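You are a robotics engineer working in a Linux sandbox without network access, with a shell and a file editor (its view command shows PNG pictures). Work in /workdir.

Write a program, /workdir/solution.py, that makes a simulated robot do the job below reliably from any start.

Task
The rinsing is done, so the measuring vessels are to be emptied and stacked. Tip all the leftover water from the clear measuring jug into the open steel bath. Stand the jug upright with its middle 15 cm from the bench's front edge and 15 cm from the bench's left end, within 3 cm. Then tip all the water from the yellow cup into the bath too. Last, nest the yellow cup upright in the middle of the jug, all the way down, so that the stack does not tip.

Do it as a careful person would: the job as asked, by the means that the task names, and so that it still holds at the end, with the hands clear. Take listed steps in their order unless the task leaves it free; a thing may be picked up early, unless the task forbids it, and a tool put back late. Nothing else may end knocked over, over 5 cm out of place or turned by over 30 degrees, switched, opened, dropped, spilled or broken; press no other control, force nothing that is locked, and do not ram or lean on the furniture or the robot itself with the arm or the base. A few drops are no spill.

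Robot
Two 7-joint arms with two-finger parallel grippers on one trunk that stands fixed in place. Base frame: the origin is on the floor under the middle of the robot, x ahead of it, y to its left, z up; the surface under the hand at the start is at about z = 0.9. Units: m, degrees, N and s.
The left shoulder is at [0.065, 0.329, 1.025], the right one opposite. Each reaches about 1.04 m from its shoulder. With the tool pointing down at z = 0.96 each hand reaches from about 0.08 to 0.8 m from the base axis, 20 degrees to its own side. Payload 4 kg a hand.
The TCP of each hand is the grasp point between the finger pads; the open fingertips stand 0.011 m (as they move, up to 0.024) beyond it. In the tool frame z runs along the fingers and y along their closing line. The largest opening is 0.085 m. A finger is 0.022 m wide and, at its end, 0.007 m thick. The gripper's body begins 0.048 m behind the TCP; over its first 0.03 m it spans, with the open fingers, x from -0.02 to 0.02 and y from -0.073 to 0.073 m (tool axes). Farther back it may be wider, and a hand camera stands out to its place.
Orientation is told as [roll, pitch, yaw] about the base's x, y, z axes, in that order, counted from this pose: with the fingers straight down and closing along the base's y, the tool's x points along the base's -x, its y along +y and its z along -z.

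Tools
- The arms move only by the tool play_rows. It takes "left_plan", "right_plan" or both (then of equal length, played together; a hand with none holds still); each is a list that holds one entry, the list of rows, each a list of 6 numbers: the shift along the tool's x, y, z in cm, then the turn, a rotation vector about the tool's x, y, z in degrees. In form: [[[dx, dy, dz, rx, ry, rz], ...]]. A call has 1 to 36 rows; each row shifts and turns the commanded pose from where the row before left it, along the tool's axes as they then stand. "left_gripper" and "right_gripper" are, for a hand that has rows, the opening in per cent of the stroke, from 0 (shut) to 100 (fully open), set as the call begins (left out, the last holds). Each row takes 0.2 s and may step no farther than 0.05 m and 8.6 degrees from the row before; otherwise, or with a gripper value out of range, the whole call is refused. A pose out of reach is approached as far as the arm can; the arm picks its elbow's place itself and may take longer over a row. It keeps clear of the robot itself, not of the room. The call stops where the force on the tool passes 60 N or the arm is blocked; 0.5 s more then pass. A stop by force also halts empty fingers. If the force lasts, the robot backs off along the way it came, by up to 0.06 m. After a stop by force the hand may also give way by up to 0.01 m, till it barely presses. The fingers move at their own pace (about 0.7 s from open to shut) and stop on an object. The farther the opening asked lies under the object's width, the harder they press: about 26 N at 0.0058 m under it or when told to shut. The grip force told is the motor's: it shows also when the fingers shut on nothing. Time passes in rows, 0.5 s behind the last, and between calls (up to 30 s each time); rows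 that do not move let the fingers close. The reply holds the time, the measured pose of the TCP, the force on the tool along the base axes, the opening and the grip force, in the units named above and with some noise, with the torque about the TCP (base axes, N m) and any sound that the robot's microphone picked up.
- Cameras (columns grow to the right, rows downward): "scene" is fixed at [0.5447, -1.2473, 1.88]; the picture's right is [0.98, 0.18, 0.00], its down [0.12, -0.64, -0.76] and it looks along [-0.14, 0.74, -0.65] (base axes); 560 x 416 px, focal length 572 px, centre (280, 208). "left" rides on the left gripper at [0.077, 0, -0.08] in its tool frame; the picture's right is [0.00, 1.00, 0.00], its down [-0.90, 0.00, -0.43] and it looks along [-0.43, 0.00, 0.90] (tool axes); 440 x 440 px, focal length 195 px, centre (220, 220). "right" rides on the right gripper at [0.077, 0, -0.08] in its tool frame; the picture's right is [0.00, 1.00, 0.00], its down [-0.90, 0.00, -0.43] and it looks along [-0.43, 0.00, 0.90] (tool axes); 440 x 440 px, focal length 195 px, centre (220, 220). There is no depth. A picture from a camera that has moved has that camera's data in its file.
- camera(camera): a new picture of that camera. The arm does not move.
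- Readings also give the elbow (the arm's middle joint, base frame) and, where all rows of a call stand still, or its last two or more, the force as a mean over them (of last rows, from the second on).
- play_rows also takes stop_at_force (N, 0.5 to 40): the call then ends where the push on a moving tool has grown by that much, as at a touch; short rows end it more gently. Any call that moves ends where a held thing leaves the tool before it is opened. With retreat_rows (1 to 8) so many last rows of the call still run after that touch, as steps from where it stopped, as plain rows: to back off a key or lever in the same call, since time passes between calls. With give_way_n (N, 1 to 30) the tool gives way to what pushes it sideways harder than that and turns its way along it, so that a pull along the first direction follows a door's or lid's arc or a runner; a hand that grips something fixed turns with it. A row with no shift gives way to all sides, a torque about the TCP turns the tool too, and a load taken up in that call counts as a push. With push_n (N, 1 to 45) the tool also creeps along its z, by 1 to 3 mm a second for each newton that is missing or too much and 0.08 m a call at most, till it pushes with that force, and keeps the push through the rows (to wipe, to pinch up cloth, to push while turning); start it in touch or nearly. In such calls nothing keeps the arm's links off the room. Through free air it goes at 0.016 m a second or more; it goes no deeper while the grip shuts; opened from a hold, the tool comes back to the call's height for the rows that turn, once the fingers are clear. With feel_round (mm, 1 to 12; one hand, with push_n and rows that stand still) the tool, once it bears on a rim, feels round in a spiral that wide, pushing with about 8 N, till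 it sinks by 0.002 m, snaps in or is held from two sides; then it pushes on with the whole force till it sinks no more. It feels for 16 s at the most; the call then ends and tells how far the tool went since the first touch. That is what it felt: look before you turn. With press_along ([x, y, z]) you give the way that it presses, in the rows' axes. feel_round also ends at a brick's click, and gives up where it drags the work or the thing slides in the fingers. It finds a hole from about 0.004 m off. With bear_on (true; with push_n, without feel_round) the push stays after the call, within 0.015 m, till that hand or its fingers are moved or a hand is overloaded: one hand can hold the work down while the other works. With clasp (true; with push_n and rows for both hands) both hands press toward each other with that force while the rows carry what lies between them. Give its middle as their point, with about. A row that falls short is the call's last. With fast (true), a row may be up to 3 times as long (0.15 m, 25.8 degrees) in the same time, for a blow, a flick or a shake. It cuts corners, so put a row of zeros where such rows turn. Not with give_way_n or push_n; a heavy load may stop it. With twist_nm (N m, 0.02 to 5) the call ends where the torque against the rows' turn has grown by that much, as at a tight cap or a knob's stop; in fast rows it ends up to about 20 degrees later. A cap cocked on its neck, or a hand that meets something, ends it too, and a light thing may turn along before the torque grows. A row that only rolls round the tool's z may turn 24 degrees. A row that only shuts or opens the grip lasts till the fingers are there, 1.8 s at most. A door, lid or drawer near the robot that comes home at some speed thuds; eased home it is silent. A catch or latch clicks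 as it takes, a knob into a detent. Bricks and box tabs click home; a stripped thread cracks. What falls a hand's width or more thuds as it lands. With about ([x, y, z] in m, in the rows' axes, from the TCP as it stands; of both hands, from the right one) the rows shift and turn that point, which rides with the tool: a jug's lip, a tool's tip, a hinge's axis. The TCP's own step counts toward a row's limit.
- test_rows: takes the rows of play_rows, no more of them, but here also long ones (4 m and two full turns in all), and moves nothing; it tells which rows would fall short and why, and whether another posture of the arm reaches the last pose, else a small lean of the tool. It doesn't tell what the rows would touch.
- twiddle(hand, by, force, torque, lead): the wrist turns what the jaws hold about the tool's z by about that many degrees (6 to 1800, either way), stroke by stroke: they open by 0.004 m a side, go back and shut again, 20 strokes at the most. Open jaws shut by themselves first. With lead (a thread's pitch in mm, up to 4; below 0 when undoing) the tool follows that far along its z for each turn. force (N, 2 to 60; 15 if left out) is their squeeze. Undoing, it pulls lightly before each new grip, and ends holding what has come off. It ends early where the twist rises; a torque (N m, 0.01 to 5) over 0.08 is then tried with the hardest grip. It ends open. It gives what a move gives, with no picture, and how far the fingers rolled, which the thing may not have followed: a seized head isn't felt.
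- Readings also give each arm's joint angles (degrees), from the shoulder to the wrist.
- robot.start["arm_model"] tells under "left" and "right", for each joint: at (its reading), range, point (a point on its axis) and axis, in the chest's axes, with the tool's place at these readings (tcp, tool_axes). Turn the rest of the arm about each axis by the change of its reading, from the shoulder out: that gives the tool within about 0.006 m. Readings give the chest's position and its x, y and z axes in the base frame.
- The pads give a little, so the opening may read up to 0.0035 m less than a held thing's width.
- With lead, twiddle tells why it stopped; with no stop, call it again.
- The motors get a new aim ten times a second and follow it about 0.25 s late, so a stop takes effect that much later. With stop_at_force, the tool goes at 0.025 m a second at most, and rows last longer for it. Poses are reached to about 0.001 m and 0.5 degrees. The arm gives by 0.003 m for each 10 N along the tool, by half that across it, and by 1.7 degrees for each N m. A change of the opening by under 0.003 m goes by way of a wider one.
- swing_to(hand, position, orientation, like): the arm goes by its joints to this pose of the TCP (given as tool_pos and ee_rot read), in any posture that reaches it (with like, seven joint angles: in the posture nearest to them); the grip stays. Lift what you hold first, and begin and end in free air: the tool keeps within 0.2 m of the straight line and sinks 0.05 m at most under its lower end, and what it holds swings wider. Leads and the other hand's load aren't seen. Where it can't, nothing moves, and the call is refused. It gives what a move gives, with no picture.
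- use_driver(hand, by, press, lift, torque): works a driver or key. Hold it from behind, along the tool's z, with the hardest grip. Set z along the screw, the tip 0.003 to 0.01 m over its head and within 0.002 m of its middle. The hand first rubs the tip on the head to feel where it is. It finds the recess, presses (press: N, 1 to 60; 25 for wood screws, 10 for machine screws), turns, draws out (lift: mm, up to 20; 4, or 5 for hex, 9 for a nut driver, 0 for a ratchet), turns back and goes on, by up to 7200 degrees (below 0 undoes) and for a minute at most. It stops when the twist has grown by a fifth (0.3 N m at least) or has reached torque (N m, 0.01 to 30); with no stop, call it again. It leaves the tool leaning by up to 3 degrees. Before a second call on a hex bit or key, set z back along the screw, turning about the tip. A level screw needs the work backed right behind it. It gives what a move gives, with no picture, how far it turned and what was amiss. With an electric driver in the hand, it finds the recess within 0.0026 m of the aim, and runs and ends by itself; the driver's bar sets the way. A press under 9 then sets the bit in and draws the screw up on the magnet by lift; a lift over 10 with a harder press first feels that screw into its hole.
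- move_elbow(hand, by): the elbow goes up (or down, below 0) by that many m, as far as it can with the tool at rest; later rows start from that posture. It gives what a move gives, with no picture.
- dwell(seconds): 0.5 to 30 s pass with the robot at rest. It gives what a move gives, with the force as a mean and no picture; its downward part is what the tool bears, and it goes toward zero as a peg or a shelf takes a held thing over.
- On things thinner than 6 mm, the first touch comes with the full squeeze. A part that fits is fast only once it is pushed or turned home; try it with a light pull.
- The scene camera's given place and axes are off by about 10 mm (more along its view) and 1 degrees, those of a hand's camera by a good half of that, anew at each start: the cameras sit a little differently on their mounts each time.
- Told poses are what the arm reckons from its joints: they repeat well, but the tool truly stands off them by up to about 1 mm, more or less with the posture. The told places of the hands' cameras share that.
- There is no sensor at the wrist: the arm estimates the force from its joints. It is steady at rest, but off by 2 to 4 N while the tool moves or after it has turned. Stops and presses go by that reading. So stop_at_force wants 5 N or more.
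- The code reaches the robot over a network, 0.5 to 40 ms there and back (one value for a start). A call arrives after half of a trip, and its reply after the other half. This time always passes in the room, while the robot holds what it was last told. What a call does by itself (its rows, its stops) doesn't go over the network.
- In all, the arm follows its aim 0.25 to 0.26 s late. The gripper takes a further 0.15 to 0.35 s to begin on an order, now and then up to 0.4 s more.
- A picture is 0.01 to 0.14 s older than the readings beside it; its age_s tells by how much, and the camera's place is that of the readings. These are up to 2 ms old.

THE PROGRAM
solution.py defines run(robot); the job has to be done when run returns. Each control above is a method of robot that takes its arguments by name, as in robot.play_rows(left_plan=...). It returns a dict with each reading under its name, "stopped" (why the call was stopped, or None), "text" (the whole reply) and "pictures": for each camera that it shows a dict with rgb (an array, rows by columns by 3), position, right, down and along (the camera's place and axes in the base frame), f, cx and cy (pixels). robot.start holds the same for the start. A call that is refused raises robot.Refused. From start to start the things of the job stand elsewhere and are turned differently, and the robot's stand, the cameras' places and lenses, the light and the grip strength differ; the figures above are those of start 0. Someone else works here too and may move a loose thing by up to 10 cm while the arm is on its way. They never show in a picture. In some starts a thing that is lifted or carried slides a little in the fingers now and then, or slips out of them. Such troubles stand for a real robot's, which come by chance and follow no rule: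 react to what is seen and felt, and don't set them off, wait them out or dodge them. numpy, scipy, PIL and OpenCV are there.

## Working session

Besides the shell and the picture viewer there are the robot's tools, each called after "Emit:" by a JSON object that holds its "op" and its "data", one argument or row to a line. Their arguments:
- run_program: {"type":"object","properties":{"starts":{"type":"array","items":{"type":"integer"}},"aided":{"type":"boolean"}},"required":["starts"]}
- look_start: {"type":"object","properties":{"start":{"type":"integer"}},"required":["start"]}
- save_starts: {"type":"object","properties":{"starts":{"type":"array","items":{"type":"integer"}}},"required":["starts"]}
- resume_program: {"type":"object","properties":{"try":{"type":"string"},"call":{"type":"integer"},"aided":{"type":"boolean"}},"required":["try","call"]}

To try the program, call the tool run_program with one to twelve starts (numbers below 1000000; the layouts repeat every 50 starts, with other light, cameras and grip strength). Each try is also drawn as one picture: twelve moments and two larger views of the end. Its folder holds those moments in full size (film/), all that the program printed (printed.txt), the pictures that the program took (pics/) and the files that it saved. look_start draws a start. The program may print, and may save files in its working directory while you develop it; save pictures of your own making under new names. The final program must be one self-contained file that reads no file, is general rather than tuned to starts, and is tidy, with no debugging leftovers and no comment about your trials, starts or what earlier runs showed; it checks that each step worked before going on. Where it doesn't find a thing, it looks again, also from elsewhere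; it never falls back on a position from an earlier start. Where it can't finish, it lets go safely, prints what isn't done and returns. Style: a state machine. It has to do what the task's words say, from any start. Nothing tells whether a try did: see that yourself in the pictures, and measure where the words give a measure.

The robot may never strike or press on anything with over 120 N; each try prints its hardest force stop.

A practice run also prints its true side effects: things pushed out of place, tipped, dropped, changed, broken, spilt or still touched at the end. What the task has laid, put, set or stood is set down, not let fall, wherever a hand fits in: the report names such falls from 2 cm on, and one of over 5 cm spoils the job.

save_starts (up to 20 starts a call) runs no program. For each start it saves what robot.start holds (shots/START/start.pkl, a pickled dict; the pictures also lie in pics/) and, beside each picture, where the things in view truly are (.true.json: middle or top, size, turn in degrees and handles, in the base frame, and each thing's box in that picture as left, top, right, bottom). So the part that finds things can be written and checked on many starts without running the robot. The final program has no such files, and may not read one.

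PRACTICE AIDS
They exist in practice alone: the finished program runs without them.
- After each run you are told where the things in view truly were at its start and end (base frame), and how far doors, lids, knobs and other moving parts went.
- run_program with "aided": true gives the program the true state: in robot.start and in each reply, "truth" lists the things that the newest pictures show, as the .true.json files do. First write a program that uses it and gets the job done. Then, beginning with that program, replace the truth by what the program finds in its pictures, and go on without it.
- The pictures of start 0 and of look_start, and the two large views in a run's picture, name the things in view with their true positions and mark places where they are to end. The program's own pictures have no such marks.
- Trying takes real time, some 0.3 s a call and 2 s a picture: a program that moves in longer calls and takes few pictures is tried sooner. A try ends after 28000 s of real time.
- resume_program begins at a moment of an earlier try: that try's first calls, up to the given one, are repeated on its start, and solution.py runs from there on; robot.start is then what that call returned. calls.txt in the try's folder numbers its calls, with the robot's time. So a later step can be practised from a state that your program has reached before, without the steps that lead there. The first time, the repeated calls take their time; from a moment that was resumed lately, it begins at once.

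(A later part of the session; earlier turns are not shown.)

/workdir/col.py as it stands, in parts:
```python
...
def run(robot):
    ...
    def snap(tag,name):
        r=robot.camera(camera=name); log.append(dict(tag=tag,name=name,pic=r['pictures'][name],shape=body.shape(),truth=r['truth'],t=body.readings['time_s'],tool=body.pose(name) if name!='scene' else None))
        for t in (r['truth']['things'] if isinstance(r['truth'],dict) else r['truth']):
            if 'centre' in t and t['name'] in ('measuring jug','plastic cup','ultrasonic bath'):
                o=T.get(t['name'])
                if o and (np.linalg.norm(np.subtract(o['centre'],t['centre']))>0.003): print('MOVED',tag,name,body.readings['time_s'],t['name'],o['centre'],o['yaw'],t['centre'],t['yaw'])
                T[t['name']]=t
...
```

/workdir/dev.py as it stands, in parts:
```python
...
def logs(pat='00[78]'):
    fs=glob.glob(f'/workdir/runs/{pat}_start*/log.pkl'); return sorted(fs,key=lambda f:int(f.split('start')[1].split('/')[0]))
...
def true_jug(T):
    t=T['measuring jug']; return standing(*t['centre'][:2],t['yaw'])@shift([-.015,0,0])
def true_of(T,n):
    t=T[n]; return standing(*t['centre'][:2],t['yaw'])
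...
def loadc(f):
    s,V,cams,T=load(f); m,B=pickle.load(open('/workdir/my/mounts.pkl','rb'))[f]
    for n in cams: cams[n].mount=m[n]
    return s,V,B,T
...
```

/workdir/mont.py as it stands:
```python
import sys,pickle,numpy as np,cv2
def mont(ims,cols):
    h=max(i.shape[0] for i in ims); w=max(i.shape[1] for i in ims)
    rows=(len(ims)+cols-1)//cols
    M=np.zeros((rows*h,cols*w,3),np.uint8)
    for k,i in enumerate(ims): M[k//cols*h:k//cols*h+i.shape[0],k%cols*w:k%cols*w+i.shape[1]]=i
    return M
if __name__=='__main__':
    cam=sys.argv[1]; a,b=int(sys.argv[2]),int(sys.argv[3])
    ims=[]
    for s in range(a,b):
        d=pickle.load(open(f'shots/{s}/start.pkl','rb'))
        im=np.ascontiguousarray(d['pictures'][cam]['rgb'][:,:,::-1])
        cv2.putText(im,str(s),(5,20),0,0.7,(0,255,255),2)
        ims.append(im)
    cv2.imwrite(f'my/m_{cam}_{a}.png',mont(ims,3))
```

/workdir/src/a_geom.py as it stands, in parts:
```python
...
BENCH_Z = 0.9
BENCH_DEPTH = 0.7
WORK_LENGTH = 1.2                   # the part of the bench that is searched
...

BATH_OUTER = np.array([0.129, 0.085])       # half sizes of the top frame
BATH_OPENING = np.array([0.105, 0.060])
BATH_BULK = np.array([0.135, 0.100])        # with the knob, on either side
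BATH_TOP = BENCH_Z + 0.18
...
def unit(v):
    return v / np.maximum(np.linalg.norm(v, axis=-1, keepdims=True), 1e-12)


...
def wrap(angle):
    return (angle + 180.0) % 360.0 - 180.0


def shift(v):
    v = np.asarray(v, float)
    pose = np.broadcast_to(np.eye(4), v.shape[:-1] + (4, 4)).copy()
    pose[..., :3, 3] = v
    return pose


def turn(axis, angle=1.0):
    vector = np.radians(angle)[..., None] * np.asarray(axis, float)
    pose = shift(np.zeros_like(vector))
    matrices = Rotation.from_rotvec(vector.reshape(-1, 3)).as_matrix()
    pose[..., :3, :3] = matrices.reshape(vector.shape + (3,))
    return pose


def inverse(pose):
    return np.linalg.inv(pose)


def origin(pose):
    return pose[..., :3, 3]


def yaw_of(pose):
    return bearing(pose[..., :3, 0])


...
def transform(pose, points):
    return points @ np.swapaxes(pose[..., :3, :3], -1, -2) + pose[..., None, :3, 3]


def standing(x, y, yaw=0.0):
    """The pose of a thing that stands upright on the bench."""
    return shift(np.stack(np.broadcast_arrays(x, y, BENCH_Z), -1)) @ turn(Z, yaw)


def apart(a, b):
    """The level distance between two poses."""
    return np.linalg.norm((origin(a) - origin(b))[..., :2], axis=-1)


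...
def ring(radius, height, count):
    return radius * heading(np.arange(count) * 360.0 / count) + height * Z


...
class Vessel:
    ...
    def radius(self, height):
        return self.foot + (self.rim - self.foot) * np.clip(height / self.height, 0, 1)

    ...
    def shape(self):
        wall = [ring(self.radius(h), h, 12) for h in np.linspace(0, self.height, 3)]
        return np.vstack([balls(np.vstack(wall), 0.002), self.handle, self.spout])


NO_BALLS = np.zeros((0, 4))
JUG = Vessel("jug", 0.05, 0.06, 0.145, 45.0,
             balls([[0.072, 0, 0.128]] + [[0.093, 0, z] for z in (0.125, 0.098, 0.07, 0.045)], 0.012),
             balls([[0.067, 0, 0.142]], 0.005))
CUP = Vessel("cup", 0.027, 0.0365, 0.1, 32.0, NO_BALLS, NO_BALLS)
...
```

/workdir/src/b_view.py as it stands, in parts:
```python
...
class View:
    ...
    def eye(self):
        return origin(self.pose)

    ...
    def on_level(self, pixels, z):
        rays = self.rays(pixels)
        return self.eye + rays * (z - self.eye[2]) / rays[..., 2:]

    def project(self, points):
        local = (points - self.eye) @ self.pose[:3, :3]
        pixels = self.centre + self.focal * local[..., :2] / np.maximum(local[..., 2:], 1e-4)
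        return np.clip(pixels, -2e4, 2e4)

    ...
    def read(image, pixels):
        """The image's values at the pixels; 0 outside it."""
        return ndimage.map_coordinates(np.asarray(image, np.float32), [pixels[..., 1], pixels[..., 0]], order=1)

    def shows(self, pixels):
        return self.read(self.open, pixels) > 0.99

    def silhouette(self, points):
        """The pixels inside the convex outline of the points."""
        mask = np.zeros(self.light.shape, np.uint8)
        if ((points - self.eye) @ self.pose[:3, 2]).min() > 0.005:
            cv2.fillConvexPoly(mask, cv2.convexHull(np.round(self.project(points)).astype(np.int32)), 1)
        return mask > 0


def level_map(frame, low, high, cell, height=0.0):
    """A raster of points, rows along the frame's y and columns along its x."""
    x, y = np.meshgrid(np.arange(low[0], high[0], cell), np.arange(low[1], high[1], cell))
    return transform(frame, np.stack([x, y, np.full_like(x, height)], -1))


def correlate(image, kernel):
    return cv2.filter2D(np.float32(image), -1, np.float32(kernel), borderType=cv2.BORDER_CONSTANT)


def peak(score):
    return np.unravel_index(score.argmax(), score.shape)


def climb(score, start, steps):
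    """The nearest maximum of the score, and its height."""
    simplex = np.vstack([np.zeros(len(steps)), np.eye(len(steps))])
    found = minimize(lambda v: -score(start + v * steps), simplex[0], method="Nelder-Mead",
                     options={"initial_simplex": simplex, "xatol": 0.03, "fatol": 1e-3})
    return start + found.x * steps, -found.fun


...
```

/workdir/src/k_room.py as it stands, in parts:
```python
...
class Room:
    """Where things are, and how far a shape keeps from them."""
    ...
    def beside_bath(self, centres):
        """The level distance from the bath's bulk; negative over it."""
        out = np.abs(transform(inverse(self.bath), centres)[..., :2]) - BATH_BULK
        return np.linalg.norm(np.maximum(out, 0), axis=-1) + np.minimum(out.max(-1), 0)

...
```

View /workdir/my/a.png

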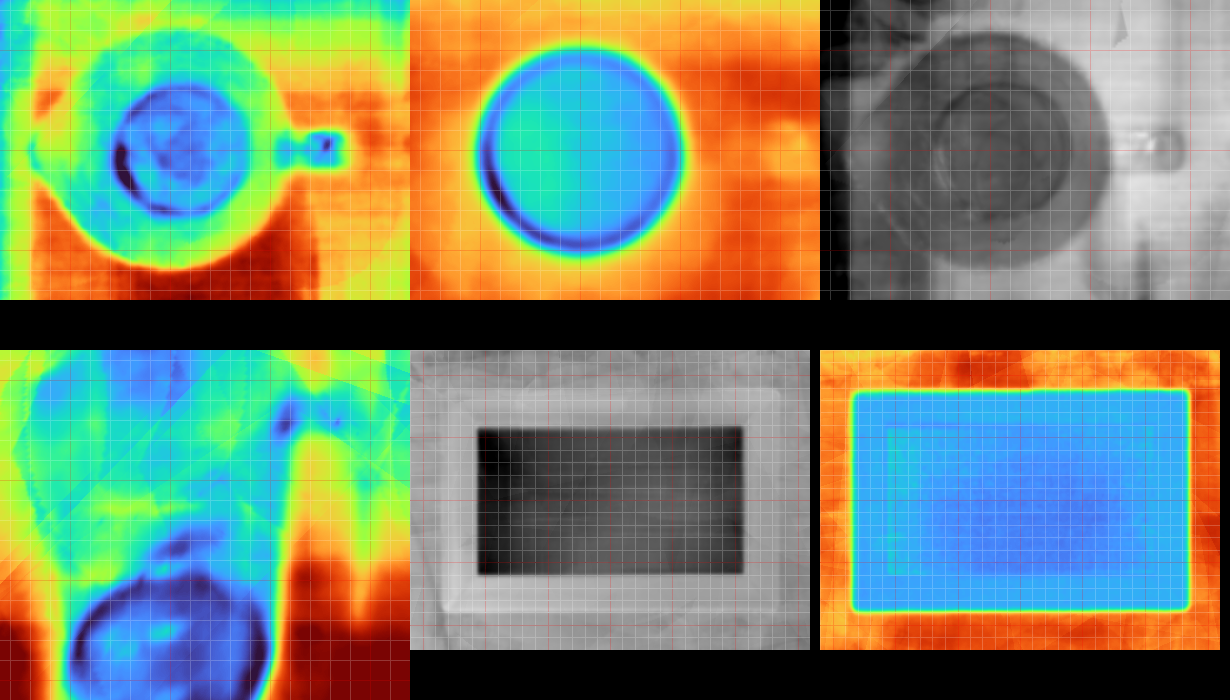

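```bash
cd /workdir; python3 - <<'E'
import re
p='src/a_geom.py'; s=open(p).read()
s=s.replace("np.array([0.129, 0.085])","np.array([0.135, 0.088])").replace("np.array([0.105, 0.060])","np.array([0.106, 0.058])").replace("np.array([0.135, 0.100])","np.array([0.137, 0.095])")
s=s.replace('JUG = Vessel("jug", 0.05,','JUG = Vessel("jug", 0.051,')
open(p,'w').write(s)
E
cat > src/d_find.py <<'E'


# ------------------------------------------------------------ finding things

def border(pixels, count=80):
    """Evenly spaced points on the convex outline of the pixels, and their outward normals."""
    hull = pixels[cv2.convexHull(np.float32(pixels), returnPoints=False)[:, 0]]
    hull = np.vstack([hull, hull[:1]])
    run = np.concatenate([[0], np.linalg.norm(np.diff(hull, axis=0), axis=1).cumsum()])
    stations = np.linspace(0, run[-1], count, endpoint=False)
    points = np.stack([np.interp(stations, run, coordinate) for coordinate in hull.T], -1)
    tangents = unit(np.roll(points, -1, 0) - np.roll(points, 1, 0))
    return points, tangents[:, ::-1] * [1, -1]


def edge_support(view, image, points, softness, width=1.5):
    """How clearly the image rises (up to 1) or falls outward across the outline, and where that is in view."""
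    pixels, normals = border(view.project(points))
    inner, outer = pixels - width * normals, pixels + width * normals
    framed = ((np.minimum(inner, outer) > 0) & (np.maximum(inner, outer) < 2 * view.centre)).all(1)
    rise = np.tanh((view.read(image, outer) - view.read(image, inner)) / softness)
    return rise * framed, view.shows(outer) & framed


def shown_support(*arguments):
    """The support of an outline and the share of it in view, each up to 1."""
    rise, shown = edge_support(*arguments)
    return np.array([np.mean(rise * shown), np.mean(shown)])


def rectangle(half, height):
    return np.array([[x * half[0], y * half[1], height] for x, y in product((-1, 1), repeat=2)])


def find_bath(views, bench):
    """The bath's pose, from its grey top frame and the darker basin; None if it is not seen."""
    cell, height = 0.005, BATH_TOP - BENCH_Z
    points = level_map(bench, (-0.1, -0.1), (WORK_LENGTH, BENCH_DEPTH + 0.1), cell, height)
    warmth, light, seen = np.zeros((3,) + points.shape[:2])
    for view in views:
        pixels = view.project(points)
        shown = view.shows(pixels)
        warmth += shown * np.clip(view.read(view.warmth, pixels), 0, 1)
        light += shown * np.clip(view.read(view.light, pixels) - np.median(view.light[view.open]), -1, 0.6)
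        seen += shown
    warmth, light = (warmth + 0.05) / (seen + 0.1), light / (seen + 0.1)
    offsets = level_map(np.eye(4), (-0.18, -0.18), (0.181, 0.181), cell)
    guesses = []
    for yaw in range(0, 180, 5):
        local = np.abs(transform(turn(Z, -yaw), offsets)[..., :2])
        outer, inner = (local - BATH_OUTER).max(-1), (local - BATH_OPENING).max(-1)
        top, around, frame, basin = (zone / zone.sum() for zone in (
            outer < 0, (outer > 0) & (outer < 0.015), (inner > 0) & (inner < 0.02), (inner < 0) & (inner > -0.02)))
        score = correlate(warmth, around - 2 * top) + correlate(light, frame - basin)
        guesses.append((score.max(), *points[peak(score)][:2], yaw + yaw_of(bench)))

    def support(place, width):
        outer, inner = (transform(standing(*place), rectangle(half, height)) for half in (BATH_OUTER, BATH_OPENING))
        return sum(shown_support(view, view.warmth, outer, 0.25, width)
                   + shown_support(view, view.light, inner, 0.25, width) for view in views)

    def fit(place, width):
        return climb(lambda v: support(v, width)[0], np.array(place), width * np.array([0.002, 0.002, 1]))

    rough = max((fit(guess[1:], 3.5) for guess in sorted(guesses)[-3:]), key=lambda found: found[1])[0]
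    place = fit(rough, 1.5)[0]
    found, shown = support(place, 2.0)
    return standing(*place) if shown > 1 and found > 0.55 * shown else None


def jug_outline():
    """Points on the jug's foot and on its rim with the spout."""
    return np.vstack([JUG.outline(), [[-0.072, 0, JUG.height]],
                      [[-0.0685, side * 0.011, JUG.height] for side in (-1, 1)]])


def ring_response(view, points, radius, cell, softness):
    """For each point, how clearly the warmth rises outward across a level ring round it."""
    pixels = view.project(points)
    warmth = cv2.GaussianBlur(np.clip(view.read(view.warmth, pixels), 0, 1.3), (0, 0), 0.8)
    slope = np.stack(np.gradient(warmth)[::-1], -1)
    slope /= np.linalg.norm(slope, axis=-1, keepdims=True) + softness
    slope *= ndimage.minimum_filter(view.shows(pixels), 5)[..., None]
    span = cell * np.ceil(radius / cell + 2)
    offsets = level_map(np.eye(4), (-span, -span), (span + cell / 2, span + cell / 2), cell)
    band = np.clip(1 - np.abs(np.linalg.norm(offsets, axis=-1) - radius) / cell, 0, 1)
    return sum(correlate(slope[..., k], band * unit(offsets)[..., k]) for k in (0, 1)) / band.sum()


def handle_support(view, place):
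    """How clearly the handle shows as a pale bar, for a stack of jug poses."""
    arm = [[x, 0, 0.131] for x in np.linspace(0.068, 0.092, 8)]
    grip = [[0.093, 0, z] for z in np.linspace(0.05, 0.12, 8)]
    points = transform(place, np.array(arm + grip))
    runs = np.array([X] * len(arm) + [Z] * len(grip)) @ np.swapaxes(place[..., :3, :3], -1, -2)
    aside = 0.018 * unit(np.cross(runs, points - view.eye))
    pixels = [view.project(points + side * aside) for side in (-1, 0, 1)]
    left, middle, right = (np.clip(view.read(view.warmth, p), 0, 1.3) for p in pixels)
    shown = view.shows(pixels[0]) & view.shows(pixels[2])
    return np.mean(np.tanh(np.maximum(np.minimum(left, right) - middle, -0.01) / 0.08) * shown, -1)


def find_jug(views, bench, near=None, within=np.inf):
    """The jug's pose, from the paler wood behind it; None if it is not seen."""
    cell, water = 0.003, 0.008
    points = level_map(bench, (-0.06, -0.06), (WORK_LENGTH, BENCH_DEPTH), cell)
    score = sum(ring_response(view, points + water * Z, JUG.radius(water), cell, 0.03)
                + ring_response(view, points + JUG.height * Z, JUG.rim, cell, 0.012) for view in views)
    score *= (transform(inverse(bench), points)[..., :2] > 0.02).all(-1)
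    if near is not None:
        score *= apart(shift(points), near) < within
    plain, whole, base = JUG.outline(), jug_outline(), ring(JUG.radius(water), water, 48)

    def support(place, outline):
        pose = standing(*place)
        return sum(shown_support(view, view.warmth, transform(pose, outline), 0.06)
                   + shown_support(view, view.warmth, transform(pose, base), 0.12) for view in views)

    tops = score * (score == ndimage.maximum_filter(score, 7))
    guesses = points.reshape(-1, 3)[np.argsort(tops.ravel())[-5:], :2]
    spot = max((climb(lambda v: support(v, plain)[0], guess, np.full(2, 0.002)) for guess in guesses),
               key=lambda found: found[1])[0]
    yaws = np.arange(-180.0, 180.0, 2.0)
    handle = sum(handle_support(view, standing(*spot, yaws)) for view in views)
    if near is not None:
        handle += 0.1 * np.cos(np.radians(yaws - yaw_of(near)))
    yaw = yaws[ndimage.gaussian_filter1d(handle, 2, mode="wrap").argmax()]
    spot = climb(lambda v: support([*v, yaw], whole)[0], spot, np.full(2, 0.001))[0]
    found, shown = support([*spot, yaw], whole)
    DEBUG.update(q=found / max(shown, 1e-6), shown=shown, handle=handle, yaws=yaws)
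    return standing(*spot, yaw) if shown > 1 and found > 0.25 * shown else None


def cup_support(views, pose, width):
    points = transform(pose, CUP.outline())
    return -sum(edge_support(view, view.amber, points, 40.0, width)[0].mean() for view in views)


def cup_agreement(views, pose):
    """The share by which the yellow in the pictures and the cup's outline cover each other."""
    both = either = 0
    for view in views:
        outline = view.silhouette(transform(pose, CUP.outline()))
        if outline.any():
            blobs = ndimage.label(view.yellow)[0]
            own = np.isin(blobs, blobs[outline & view.yellow])
            water = view.silhouette(transform(pose, ring(CUP.rim - 0.002, CUP.height, 24)))
            counted = view.open & (own | ~water)
            both += np.sum(counted & own & outline) / outline.sum()
            either += np.sum(counted & (own | outline)) / outline.sum()
    return both / max(either, 0.1)


def fit_cup(views, pose, freedoms):
    """The pose that fits the cup's outline best, free along x, y and, of three freedoms, z."""
    def moved(v):
        return shift(np.pad(v, (0, 3 - freedoms))) @ pose

    offset = np.zeros(freedoms)
    for width, step in ((8.0, 0.005), (3.0, 0.002), (1.0, 0.001)):
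        offset = climb(lambda v: cup_support(views, moved(v), width), offset, np.full(freedoms, step))[0]
    return moved(offset)


def find_cup(views, bench):
    """The pose of the cup standing on the bench; None if it is not seen so."""
    guesses = []
    for view in views:
        _, _, sizes, middles = cv2.connectedComponentsWithStats(np.uint8(view.yellow))
        for spot in view.on_level(middles[1:][sizes[1:, cv2.CC_STAT_AREA] > 80], BENCH_Z + 0.065):
            along, inward, _ = transform(inverse(bench), spot[None])[0]
            if -0.03 < along < WORK_LENGTH and -0.03 < inward < BENCH_DEPTH:
                guesses.append(standing(*spot[:2]))
    guesses.sort(key=lambda pose: -cup_support(views, pose, 8.0))
    fits = [fit_cup(views, pose, 2) for pose in guesses[:3]]
    agreement = [cup_agreement(views, pose) for pose in fits]
    DEBUG.update(q=max(agreement, default=0))
    return fits[np.argmax(agreement)] if max(agreement, default=0) > 0.7 else None


class Clutter:
    """The other things on the bench: whatever no camera has seen bare wood through."""

    CELL = 0.01
    TALLEST = 0.13

    def __init__(self, bench):
        self.bench = bench
        self.floor = level_map(bench, (0, 0), (WORK_LENGTH, BENCH_DEPTH), self.CELL)
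        self.levels = np.arange(0, self.TALLEST + 0.08, self.CELL)
        self.seen_through = np.zeros((len(self.levels),) + self.floor.shape[:2])
        self.seen_through[self.levels > self.TALLEST] = np.inf
        self.seen_through[0, :2] = self.seen_through[0, :, :2] = np.inf
        self.distance = None

    def carve(self, views, room):
        """Take in more pictures; the bath and the vessels do not count as clutter."""
        points = self.floor + self.levels[:, None, None, None] * Z
        for view in views:
            bare = ndimage.binary_closing(ndimage.binary_opening(view.wood, iterations=2), iterations=2)
            self.seen_through += view.read(bare, view.project(points)) > 0.9
        known = room.beside_bath(self.floor) < 0.02
        for vessel, place in room.places.items():
            known |= apart(shift(self.floor), place) < vessel.rim + 0.012
        self.seen_through[0, known] = np.inf
        solid = np.logical_and.accumulate(self.seen_through < 2)
        solid &= ndimage.binary_opening(solid[0], np.ones((3, 3)))
        self.distance = self.CELL * (ndimage.distance_transform_edt(~solid) - ndimage.distance_transform_edt(solid))

    def gap(self, shape):
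        cells = transform(inverse(self.bench), shape[..., :3])[..., ::-1] / self.CELL
        distance = ndimage.map_coordinates(self.distance, np.moveaxis(cells, -1, 0), order=1, mode="nearest")
        return (distance - shape[..., 3]).min(-1)


DEBUG = {}
E
cat > t_find.py <<'E'
from dev import *
ims=[]
def err(a,b,mod=360):
    if a is None: return '   None   '
    d=(origin(a)-origin(b))*1000; return '%4.1f %4.1f %3.0f'%(d[0],d[1],(yaw_of(a)-yaw_of(b)+mod/2)%mod-mod/2)
for f in logs():
    s,V,B,T=loadc(f); S=[v for v in V if v.tag in('park','survey')]
    tj,tb,tc=true_jug(T),true_of(T,'ultrasonic bath'),standing(*T['plastic cup']['centre'][:2])
    t=time.time(); b=find_bath(S,B); b1=find_bath(S[2:3],B); j=find_jug(S,B); q=DEBUG['q']; h=DEBUG['handle']; far=np.abs(wrap(DEBUG['yaws']-yaw_of(tj)))>25
    j1=find_jug(V[-2:-1],B); q1=DEBUG['q'];h1=DEBUG['handle']; c=find_cup(S,B); qc=DEBUG['q']; c1=find_cup(V[-1:],B)
    print('%2d'%s,'B',err(b,tb,180),',',err(b1,tb,180),'| J',err(j,tj),'q%.2f h%.1f/%.1f,'%(q,h.max(),h[far].max()),err(j1,tj),'q%.2f h%.1f/%.1f'%(q1,h1.max(),h1[far].max()),'| C',err(c,tc)[:9],'%.2f,'%qc,err(c1,tc)[:9],'%.2f %.0fs'%(DEBUG['q'],time.time()-t))
    room=Room(B); room.bath=tb; room.places={JUG:tj,CUP:tc}; cl=Clutter(B); cl.carve(V,room)
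    H=(cl.distance<0).sum(0); im=cv2.resize(cv2.applyColorMap((H*18).astype(np.uint8),cv2.COLORMAP_TURBO),None,fx=3,fy=3,interpolation=0)
    for v,p in room.places.items(): cv2.circle(im,tuple(int(x) for x in origin(inverse(B)@p)[:2]*300+1),int(v.rim*300),(255,255,255))
    cv2.polylines(im,[np.int32(transform(inverse(B)@tb,rectangle(BATH_OUTER,0))[[0,1,3,2],:2]*300)],True,(255,255,255))
    im=im[::-1].copy(); cv2.putText(im,str(s),(330,200),0,.5,(255,255,255)); im[0]=255; im[:,0]=255; ims.append(im)
cv2.imwrite('my/a.png',mont(ims,4))
E
python3 t_find.py
```

```text
 0 B -1.0 -0.7   0 ,  1.4 -2.8   0 | J  0.0 -0.6   0 q0.79 h5.8/1.3,  0.2 -1.1  -2 q0.91 h1.0/0.6 | C  0.4 -0.9 0.91,  0.3 -0.0 0.93 3s
 2 B -3.4 -1.8  -1 , -2.7 -1.5   0 | J -2.0  0.5  -1 q0.66 h2.5/0.9, -0.9 -1.5  -1 q0.70 h1.0/0.3 | C -2.6  2.1 0.88, -2.8  0.2 0.87 3s
 4 B -0.2 -1.2  -0 ,  0.6 -1.8  -0 | J  1.3  1.6  -1 q0.62 h4.1/1.4,  1.2 -1.2   1 q0.66 h1.0/0.6 | C  0.2  0.8 0.90,  0.8  0.9 0.93 3s
 6 B -2.5 -4.1   0 , -1.1 -6.8  -0 | J  0.8 -2.2  -1 q0.65 h2.6/0.6,  0.0 -1.8  -1 q0.79 h1.0/0.3 | C -1.5 -1.4 0.91, -0.9 -1.1 0.91 3s
 7 B -1.3 -2.3  -0 , -0.2 -2.8  -0 | J  0.5 -0.2  -1 q0.82 h4.4/0.6,  0.3 -1.5  -1 q0.86 h1.0/0.3 | C  0.2 -0.5 0.87, -1.6  0.3 0.87 3s
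10 B -1.0 -0.2  -1 , -0.0 -1.2  -0 | J  0.3  1.9   1 q0.77 h5.5/1.0, -0.4 -0.2  -1 q0.83 h1.0/0.6 | C  0.2  0.2 0.92, -0.2  1.8 0.91 3s
16 B -0.0  0.1  -1 ,  1.1  0.1  -0 | J  3.8  2.4  -1 q0.71 h5.8/1.1,  3.2  1.7  -1 q0.78 h1.0/0.4 | C  1.2  0.6 0.91,  1.4  1.3 0.92 2s
20 B -1.2 -1.9  -0 ,  0.7 -2.5   0 | J -0.2 -0.6  -1 q0.84 h2.7/0.8, -0.7  0.4   5 q0.91 h0.6/0.4 | C -0.8  0.6 0.88, -2.5  0.9 0.87 2s
26 B -1.3 -0.6  -0 , -1.6 -0.8   0 | J -0.1  1.7   0 q0.84 h4.3/0.9, -0.4 -1.1   0 q0.94 h1.0/0.4 | C  0.5 -0.2 0.88,  0.6 -0.3 0.92 3s
28 B -1.4 -0.6  -1 , -0.1 -2.2  -0 | J -0.4 -0.8  -1 q0.77 h2.3/1.4, -1.6 -0.7  -1 q0.93 h1.0/0.9 | C -1.7 -0.8 0.86, -2.1 -0.4 0.90 3s
31 B -0.2 -1.5   0 ,  0.3 -1.8   2 | J  0.9 -1.7   1 q0.79 h4.6/1.1,  0.6 -1.2  -1 q0.92 h1.0/0.4 | C  0.4  0.1 0.92, -0.7 -0.0 0.88 3s
32 B -2.1 -0.4  -0 , -0.7 -1.8  -0 | J -0.1  1.7   1 q0.61 h4.1/0.9, -0.9  0.8  -1 q0.60 h1.0/0.5 | C -0.3  1.1 0.91,  0.4  1.2 0.89 3s
33 B  1.5 -0.0  -0 ,  3.5 -0.8  -0 | J -0.4 -0.3   0 q0.78 h3.5/1.2, -0.1 -0.3   0 q0.82 h1.0/0.6 | C  0.1 -0.0 0.83,  1.4  1.3 0.94 3s
37 B -1.6  1.7   0 ,    None    | J  1.4 -0.6   0 q0.67 h4.2/0.7,  0.8  0.7   0 q0.80 h1.0/0.3 | C -0.8 -0.1 0.84,  1.2 -0.1 0.90 2s
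```

View /workdir/my/a.png

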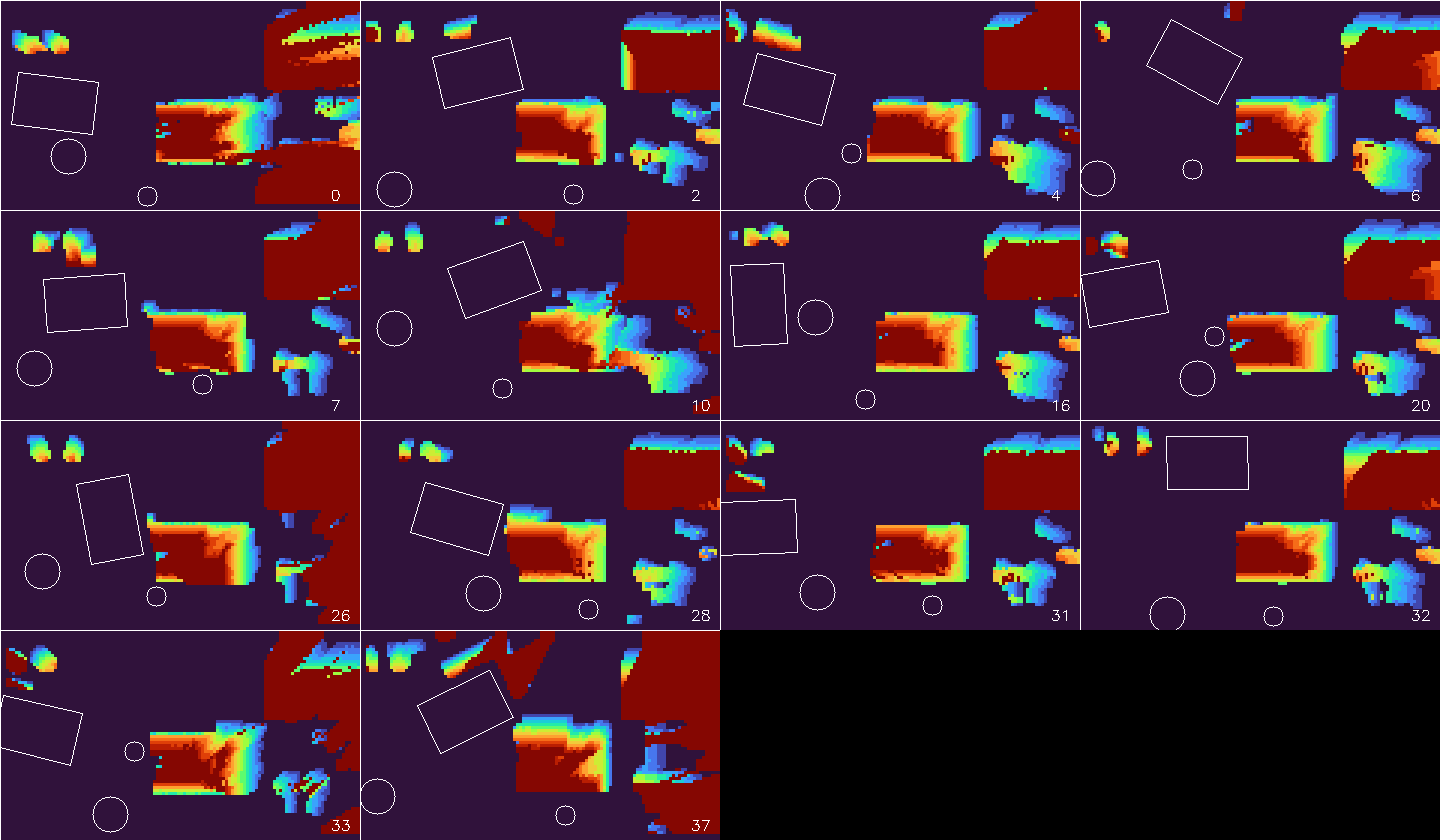

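```bash
cd /workdir && ls && wc -l src/*.py && cat src/a_geom.py
```

```text
base.py
col.py
dev.py
e1.py
e2.py
e3.py
lay.py
mont.py
my
pics
runs
shots
solution.py
src
start0
t_cal.py
t_find.py
tab.py
vis.py
  292 src/a_geom.py
  142 src/b_view.py
  101 src/c_calib.py
  216 src/d_find.py
   56 src/k_room.py
  115 src/m_body.py
  922 total
"""Empty the measuring jug and the yellow cup into the bath, then stack them.

Lengths are in metres and angles in degrees. A pose is a 4 x 4 matrix in the
base frame; most functions also take stacks of poses. A vessel's own frame has
its origin in the middle of its foot, z along its axis and, for the jug, x
toward the handle.
"""
from dataclasses import dataclass
from enum import Enum, auto
from itertools import combinations, product

import cv2
import numpy as np
from scipy import ndimage
from scipy.optimize import least_squares, minimize
from scipy.spatial.transform import Rotation

X, Y, Z = np.eye(3)
HANDS = ("left", "right")

BENCH_Z = 0.9
BENCH_DEPTH = 0.7
WORK_LENGTH = 1.2                   # the part of the bench that is searched
GOAL = np.array([0.15, 0.15])       # from the left end and from the front edge

BATH_OUTER = np.array([0.135, 0.088])       # half sizes of the top frame
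BATH_OPENING = np.array([0.106, 0.058])
BATH_BULK = np.array([0.137, 0.095])        # with the knob, on either side
BATH_TOP = BENCH_Z + 0.18

STROKE = 0.085
TOOL_DOWN = np.diag([-1.0, 1.0, -1.0])      # the tool's axes at zero roll, pitch and yaw
EYE = np.array([0.077, 0.0, -0.08])         # the hand camera in the tool frame
EYE_SQUINT = 25.5                           # it looks this far toward the fingers


# ------------------------------------------------------------------ geometry

def unit(v):
    return v / np.maximum(np.linalg.norm(v, axis=-1, keepdims=True), 1e-12)


def heading(angle):
    """The level unit vector at this angle from x."""
    a = np.radians(angle)
    return np.stack([np.cos(a), np.sin(a), np.zeros_like(a)], -1)


def bearing(v):
    return np.degrees(np.arctan2(v[..., 1], v[..., 0]))


def wrap(angle):
    return (angle + 180.0) % 360.0 - 180.0


def shift(v):
    v = np.asarray(v, float)
    pose = np.broadcast_to(np.eye(4), v.shape[:-1] + (4, 4)).copy()
    pose[..., :3, 3] = v
    return pose


def turn(axis, angle=1.0):
    vector = np.radians(angle)[..., None] * np.asarray(axis, float)
    pose = shift(np.zeros_like(vector))
    matrices = Rotation.from_rotvec(vector.reshape(-1, 3)).as_matrix()
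    pose[..., :3, :3] = matrices.reshape(vector.shape + (3,))
    return pose


def inverse(pose):
    return np.linalg.inv(pose)


def origin(pose):
    return pose[..., :3, 3]


def yaw_of(pose):
    return bearing(pose[..., :3, 0])


def tilt_of(pose):
    return np.degrees(np.arccos(np.clip(pose[..., 2, 2], -1, 1)))


def transform(pose, points):
    return points @ np.swapaxes(pose[..., :3, :3], -1, -2) + pose[..., None, :3, 3]


def standing(x, y, yaw=0.0):
    """The pose of a thing that stands upright on the bench."""
    return shift(np.stack(np.broadcast_arrays(x, y, BENCH_Z), -1)) @ turn(Z, yaw)


def apart(a, b):
    """The level distance between two poses."""
    return np.linalg.norm((origin(a) - origin(b))[..., :2], axis=-1)


def difference(a, b):
    """Shift and rotation vector that lead from pose a to pose b, in a's axes."""
    step = inverse(a) @ b
    return origin(step), Rotation.from_matrix(step[..., :3, :3]).as_rotvec(degrees=True)


def between(a, b, share):
    move, spin = difference(a, b)
    share = np.asarray(share, float)
    return a @ shift(share[..., None] * move) @ turn(spin, share)


def subdivide(keys, step, step_turn):
    """The path through the key poses in steps no longer than those given."""
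    path = [keys[0]]
    for a, b in zip(keys, keys[1:]):
        move, spin = map(np.linalg.norm, difference(a, b))
        if move > 1e-5 or spin > 1e-3:
            count = int(np.ceil(max(move / step, spin / step_turn)))
            path.extend(between(a, b, np.arange(1, count + 1) / count))


def ring(radius, height, count):
    return radius * heading(np.arange(count) * 360.0 / count) + height * Z


def grid(*axes):
    """Every combination of the values, as one flat array for each axis."""
    return [a.ravel().astype(float) for a in np.meshgrid(*axes, indexing="ij")]


def balls(centres, radius):
    centres = np.asarray(centres, float)
    return np.concatenate([centres, np.full(centres.shape[:-1] + (1,), radius)], -1)


def carry_balls(pose, shape):
    """A shape made of balls (x, y, z, radius), moved by a pose."""
    centres = transform(pose, shape[:, :3])
    return np.concatenate([centres, np.broadcast_to(shape[:, 3:], centres.shape[:-1] + (1,))], -1)


# ------------------------------------------------------------------- vessels

@dataclass(frozen=True, eq=False)
class Vessel:
    name: str
    foot: float             # radius at the foot
    rim: float              # radius at the rim
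    height: float
    dry_tilt: float         # no water runs out up to this tilt
    handle: np.ndarray      # balls
    spout: np.ndarray       # balls

    def radius(self, height):
        return self.foot + (self.rim - self.foot) * np.clip(height / self.height, 0, 1)

    def outline(self, count=48):
        return np.vstack([ring(self.foot, 0.0, count), ring(self.rim, self.height, count)])

    def shape(self):
        wall = [ring(self.radius(h), h, 12) for h in np.linspace(0, self.height, 3)]
        return np.vstack([balls(np.vstack(wall), 0.002), self.handle, self.spout])


NO_BALLS = np.zeros((0, 4))
JUG = Vessel("jug", 0.051, 0.06, 0.145, 45.0,
             balls([[0.072, 0, 0.128]] + [[0.093, 0, z] for z in (0.125, 0.098, 0.07, 0.045)], 0.012),
             balls([[0.067, 0, 0.142]], 0.005))
CUP = Vessel("cup", 0.027, 0.0365, 0.1, 32.0, NO_BALLS, NO_BALLS)
JUG_FLOOR = 0.004


# ---------------------------------------------------------------------- arms

def fingertip_reach(width):
    """How far the fingertips stand beyond the TCP at this opening."""
    return float(np.interp(width, [0.0, 0.03, 0.056, 0.074, STROKE], [0.024, 0.023, 0.0197, 0.015, 0.011]))


def hand_shape(width):
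    """Balls round the fingers, the gripper, its cameras and the wrist, in the tool frame."""
    tip, half = fingertip_reach(width), width / 2
    shape = [[0, 0, -0.072, 0.028], [0.083, 0, -0.096, 0.027],
             [-0.042, 0, -0.093, 0.022], [-0.042, 0, -0.115, 0.022],
             [0, 0, -0.125, 0.043], [0, 0, -0.165, 0.044], [0, 0, -0.21, 0.046],
             [0, 0, -0.26, 0.052], [0, 0, -0.309, 0.06]]
    for side in (-1, 1):
        shape += [[0, side * (half + 0.004), tip - 0.009, 0.012],
                  [0, side * (half + 0.006), tip - 0.028, 0.012],
                  [0, side * (half + 0.016), tip - 0.054, 0.018],
                  [0, side * (0.047 + 0.3 * half), tip - 0.086, 0.02],
                  [0, side * 0.018, -0.088, 0.028],
                  [0.06, side * 0.025, -0.158, 0.028]]
    return np.array(shape)


class Arm:
    """Kinematics of one arm; joint angles are in radians here."""

    LIMIT_MARGIN = np.radians(2.5)
    REACH_MARGIN = 0.008

    def __init__(self, model, chest):
        self.known = np.radians(model["at"])
        self.low, self.high = np.radians(model["range"]).T + [[self.LIMIT_MARGIN], [-self.LIMIT_MARGIN]]
        self.points = transform(chest, np.array(model["point"]))
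        self.axes = unit(np.array(model["axis"]) @ chest[:3, :3].T)
        self.cross = np.cross(np.eye(3), self.axes[:, None])
        tool = shift(model["tcp"])
        tool[:3, :3] = Rotation.from_matrix(np.transpose(model["tool_axes"])).as_matrix()
        self.tool = chest @ tool
        upright, points, axes = self.forward(np.zeros(7))
        self.upright_axes = upright[:3, :3]
        self.signs = np.sign(axes[:, 1] + axes[:, 2])
        self.shoulder = np.array([*points[0, :2], points[1, 2]])
        self.upper, self.fore, self.hand = np.diff([*points[[1, 3, 5], 2], upright[2, 3]])

    def forward(self, q):
        """The tool's pose and each joint's place and axis."""
        chain = shift(np.zeros(q.shape[:-1] + (3,)))
        points, axes = [], []
        for i, (point, axis, cross) in enumerate(zip(self.points, self.axes, self.cross)):
            points.append(chain[..., :3, :3] @ point + origin(chain))
            axes.append(chain[..., :3, :3] @ axis)
            angle = (q[..., i] - self.known[i])[..., None, None]
            joint = np.eye(3) + np.sin(angle) * cross + (1 - np.cos(angle)) * (cross @ cross)
            chain[..., :3, :3] = chain[..., :3, :3] @ joint
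            chain[..., :3, 3] = points[-1] - chain[..., :3, :3] @ point
        return chain @ self.tool, np.stack(points, -2), np.stack(axes, -2)

    def wrist(self, pose):
        """The wrist's place, from the shoulder."""
        return origin(pose) - self.hand * pose[..., :3, 2] - self.shoulder

    def posture(self, pose):
        """The joint angles with the elbow on top, and the reach left over."""
        wrist = self.wrist(pose)
        span = np.linalg.norm(wrist, axis=-1)
        cosine = (span ** 2 - self.upper ** 2 - self.fore ** 2) / (2 * self.upper * self.fore)
        bend = np.arccos(np.clip(cosine, -1, 1))
        lean = np.arccos(wrist[..., 2] / span) - np.arctan2(
            self.fore * np.sin(bend), self.upper + self.fore * np.cos(bend))
        forearm = turn(Z, bearing(wrist)) @ turn(Y, np.degrees(lean + bend))
        m = np.swapaxes(forearm[..., :3, :3], -1, -2) @ pose[..., :3, :3] @ self.upright_axes.T
        q = np.stack([np.radians(bearing(wrist)), lean, np.zeros_like(lean), bend,
                      np.arctan2(m[..., 1, 2], m[..., 0, 2]), np.arccos(np.clip(m[..., 2, 2], -1, 1)),
                      np.arctan2(m[..., 2, 1], -m[..., 2, 0])], -1)
        return q * self.signs, self.upper + self.fore - self.REACH_MARGIN - span

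    def strain(self, pose):
        """How awkward a pose is for the arm; infinite where it is out of reach."""
        q, spare = self.posture(pose)
        bend_left = np.degrees(np.minimum(self.high[3] - q[..., 3], self.high[5] - q[..., 5]))
        off_axis = np.linalg.norm(self.wrist(pose)[..., :2], axis=-1)
        cost = (np.clip(1 - spare / 0.05, 0, 1) ** 2 + 0.6 * np.clip(1 - bend_left / 15, 0, 1) ** 2
                + np.clip(1 - off_axis / 0.15, 0, 1))
        return np.where((spare > 0) & (bend_left > 0), cost, np.inf)

    def follow(self, q, paths):
        """Joint angles along each path by least joint motion, and the worst miss on it."""
        lever = 0.3
        trail, worst = [], np.zeros(len(paths))
        for aim in np.swapaxes(paths, 0, 1):
            for _ in range(4):
                tool, points, axes = self.forward(q)
                spin = 0.5 * np.cross(tool[:, :3, :3], aim[:, :3, :3], axis=1).sum(2)
                error = np.hstack([origin(aim) - origin(tool), lever * spin])[..., None]
                columns = np.concatenate([np.cross(axes, origin(tool)[:, None] - points), lever * axes], -1)
                step = self._joint_step(columns, error)
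                stuck = ((q >= self.high) & (step > 0)) | ((q <= self.low) & (step < 0))
                if stuck.any():
                    step = self._joint_step(columns * ~stuck[..., None], error)
                q = np.clip(q + np.clip(step, -0.25, 0.25), self.low, self.high)
            worst = np.maximum(worst, np.linalg.norm(error[..., 0], axis=1))
            trail.append(q)
        return np.stack(trail, 1), worst

    @staticmethod
    def _joint_step(columns, error):
        normal = np.swapaxes(columns, 1, 2) @ columns + 1e-4 * np.eye(6)
        return (columns @ np.linalg.solve(normal, error))[..., 0]

    def links(self, q):
        """Balls round the upper arm and the forearm."""
        points = self.forward(q)[1]
        shoulder, elbow, wrist = (points[..., i, None, :] for i in (1, 3, 5))
        share = np.linspace(0, 1, 6, endpoint=False)[:, None]
        return balls(np.concatenate([shoulder + share * (elbow - shoulder),
                                     elbow + share * (wrist - elbow)], -2), 0.06)
```

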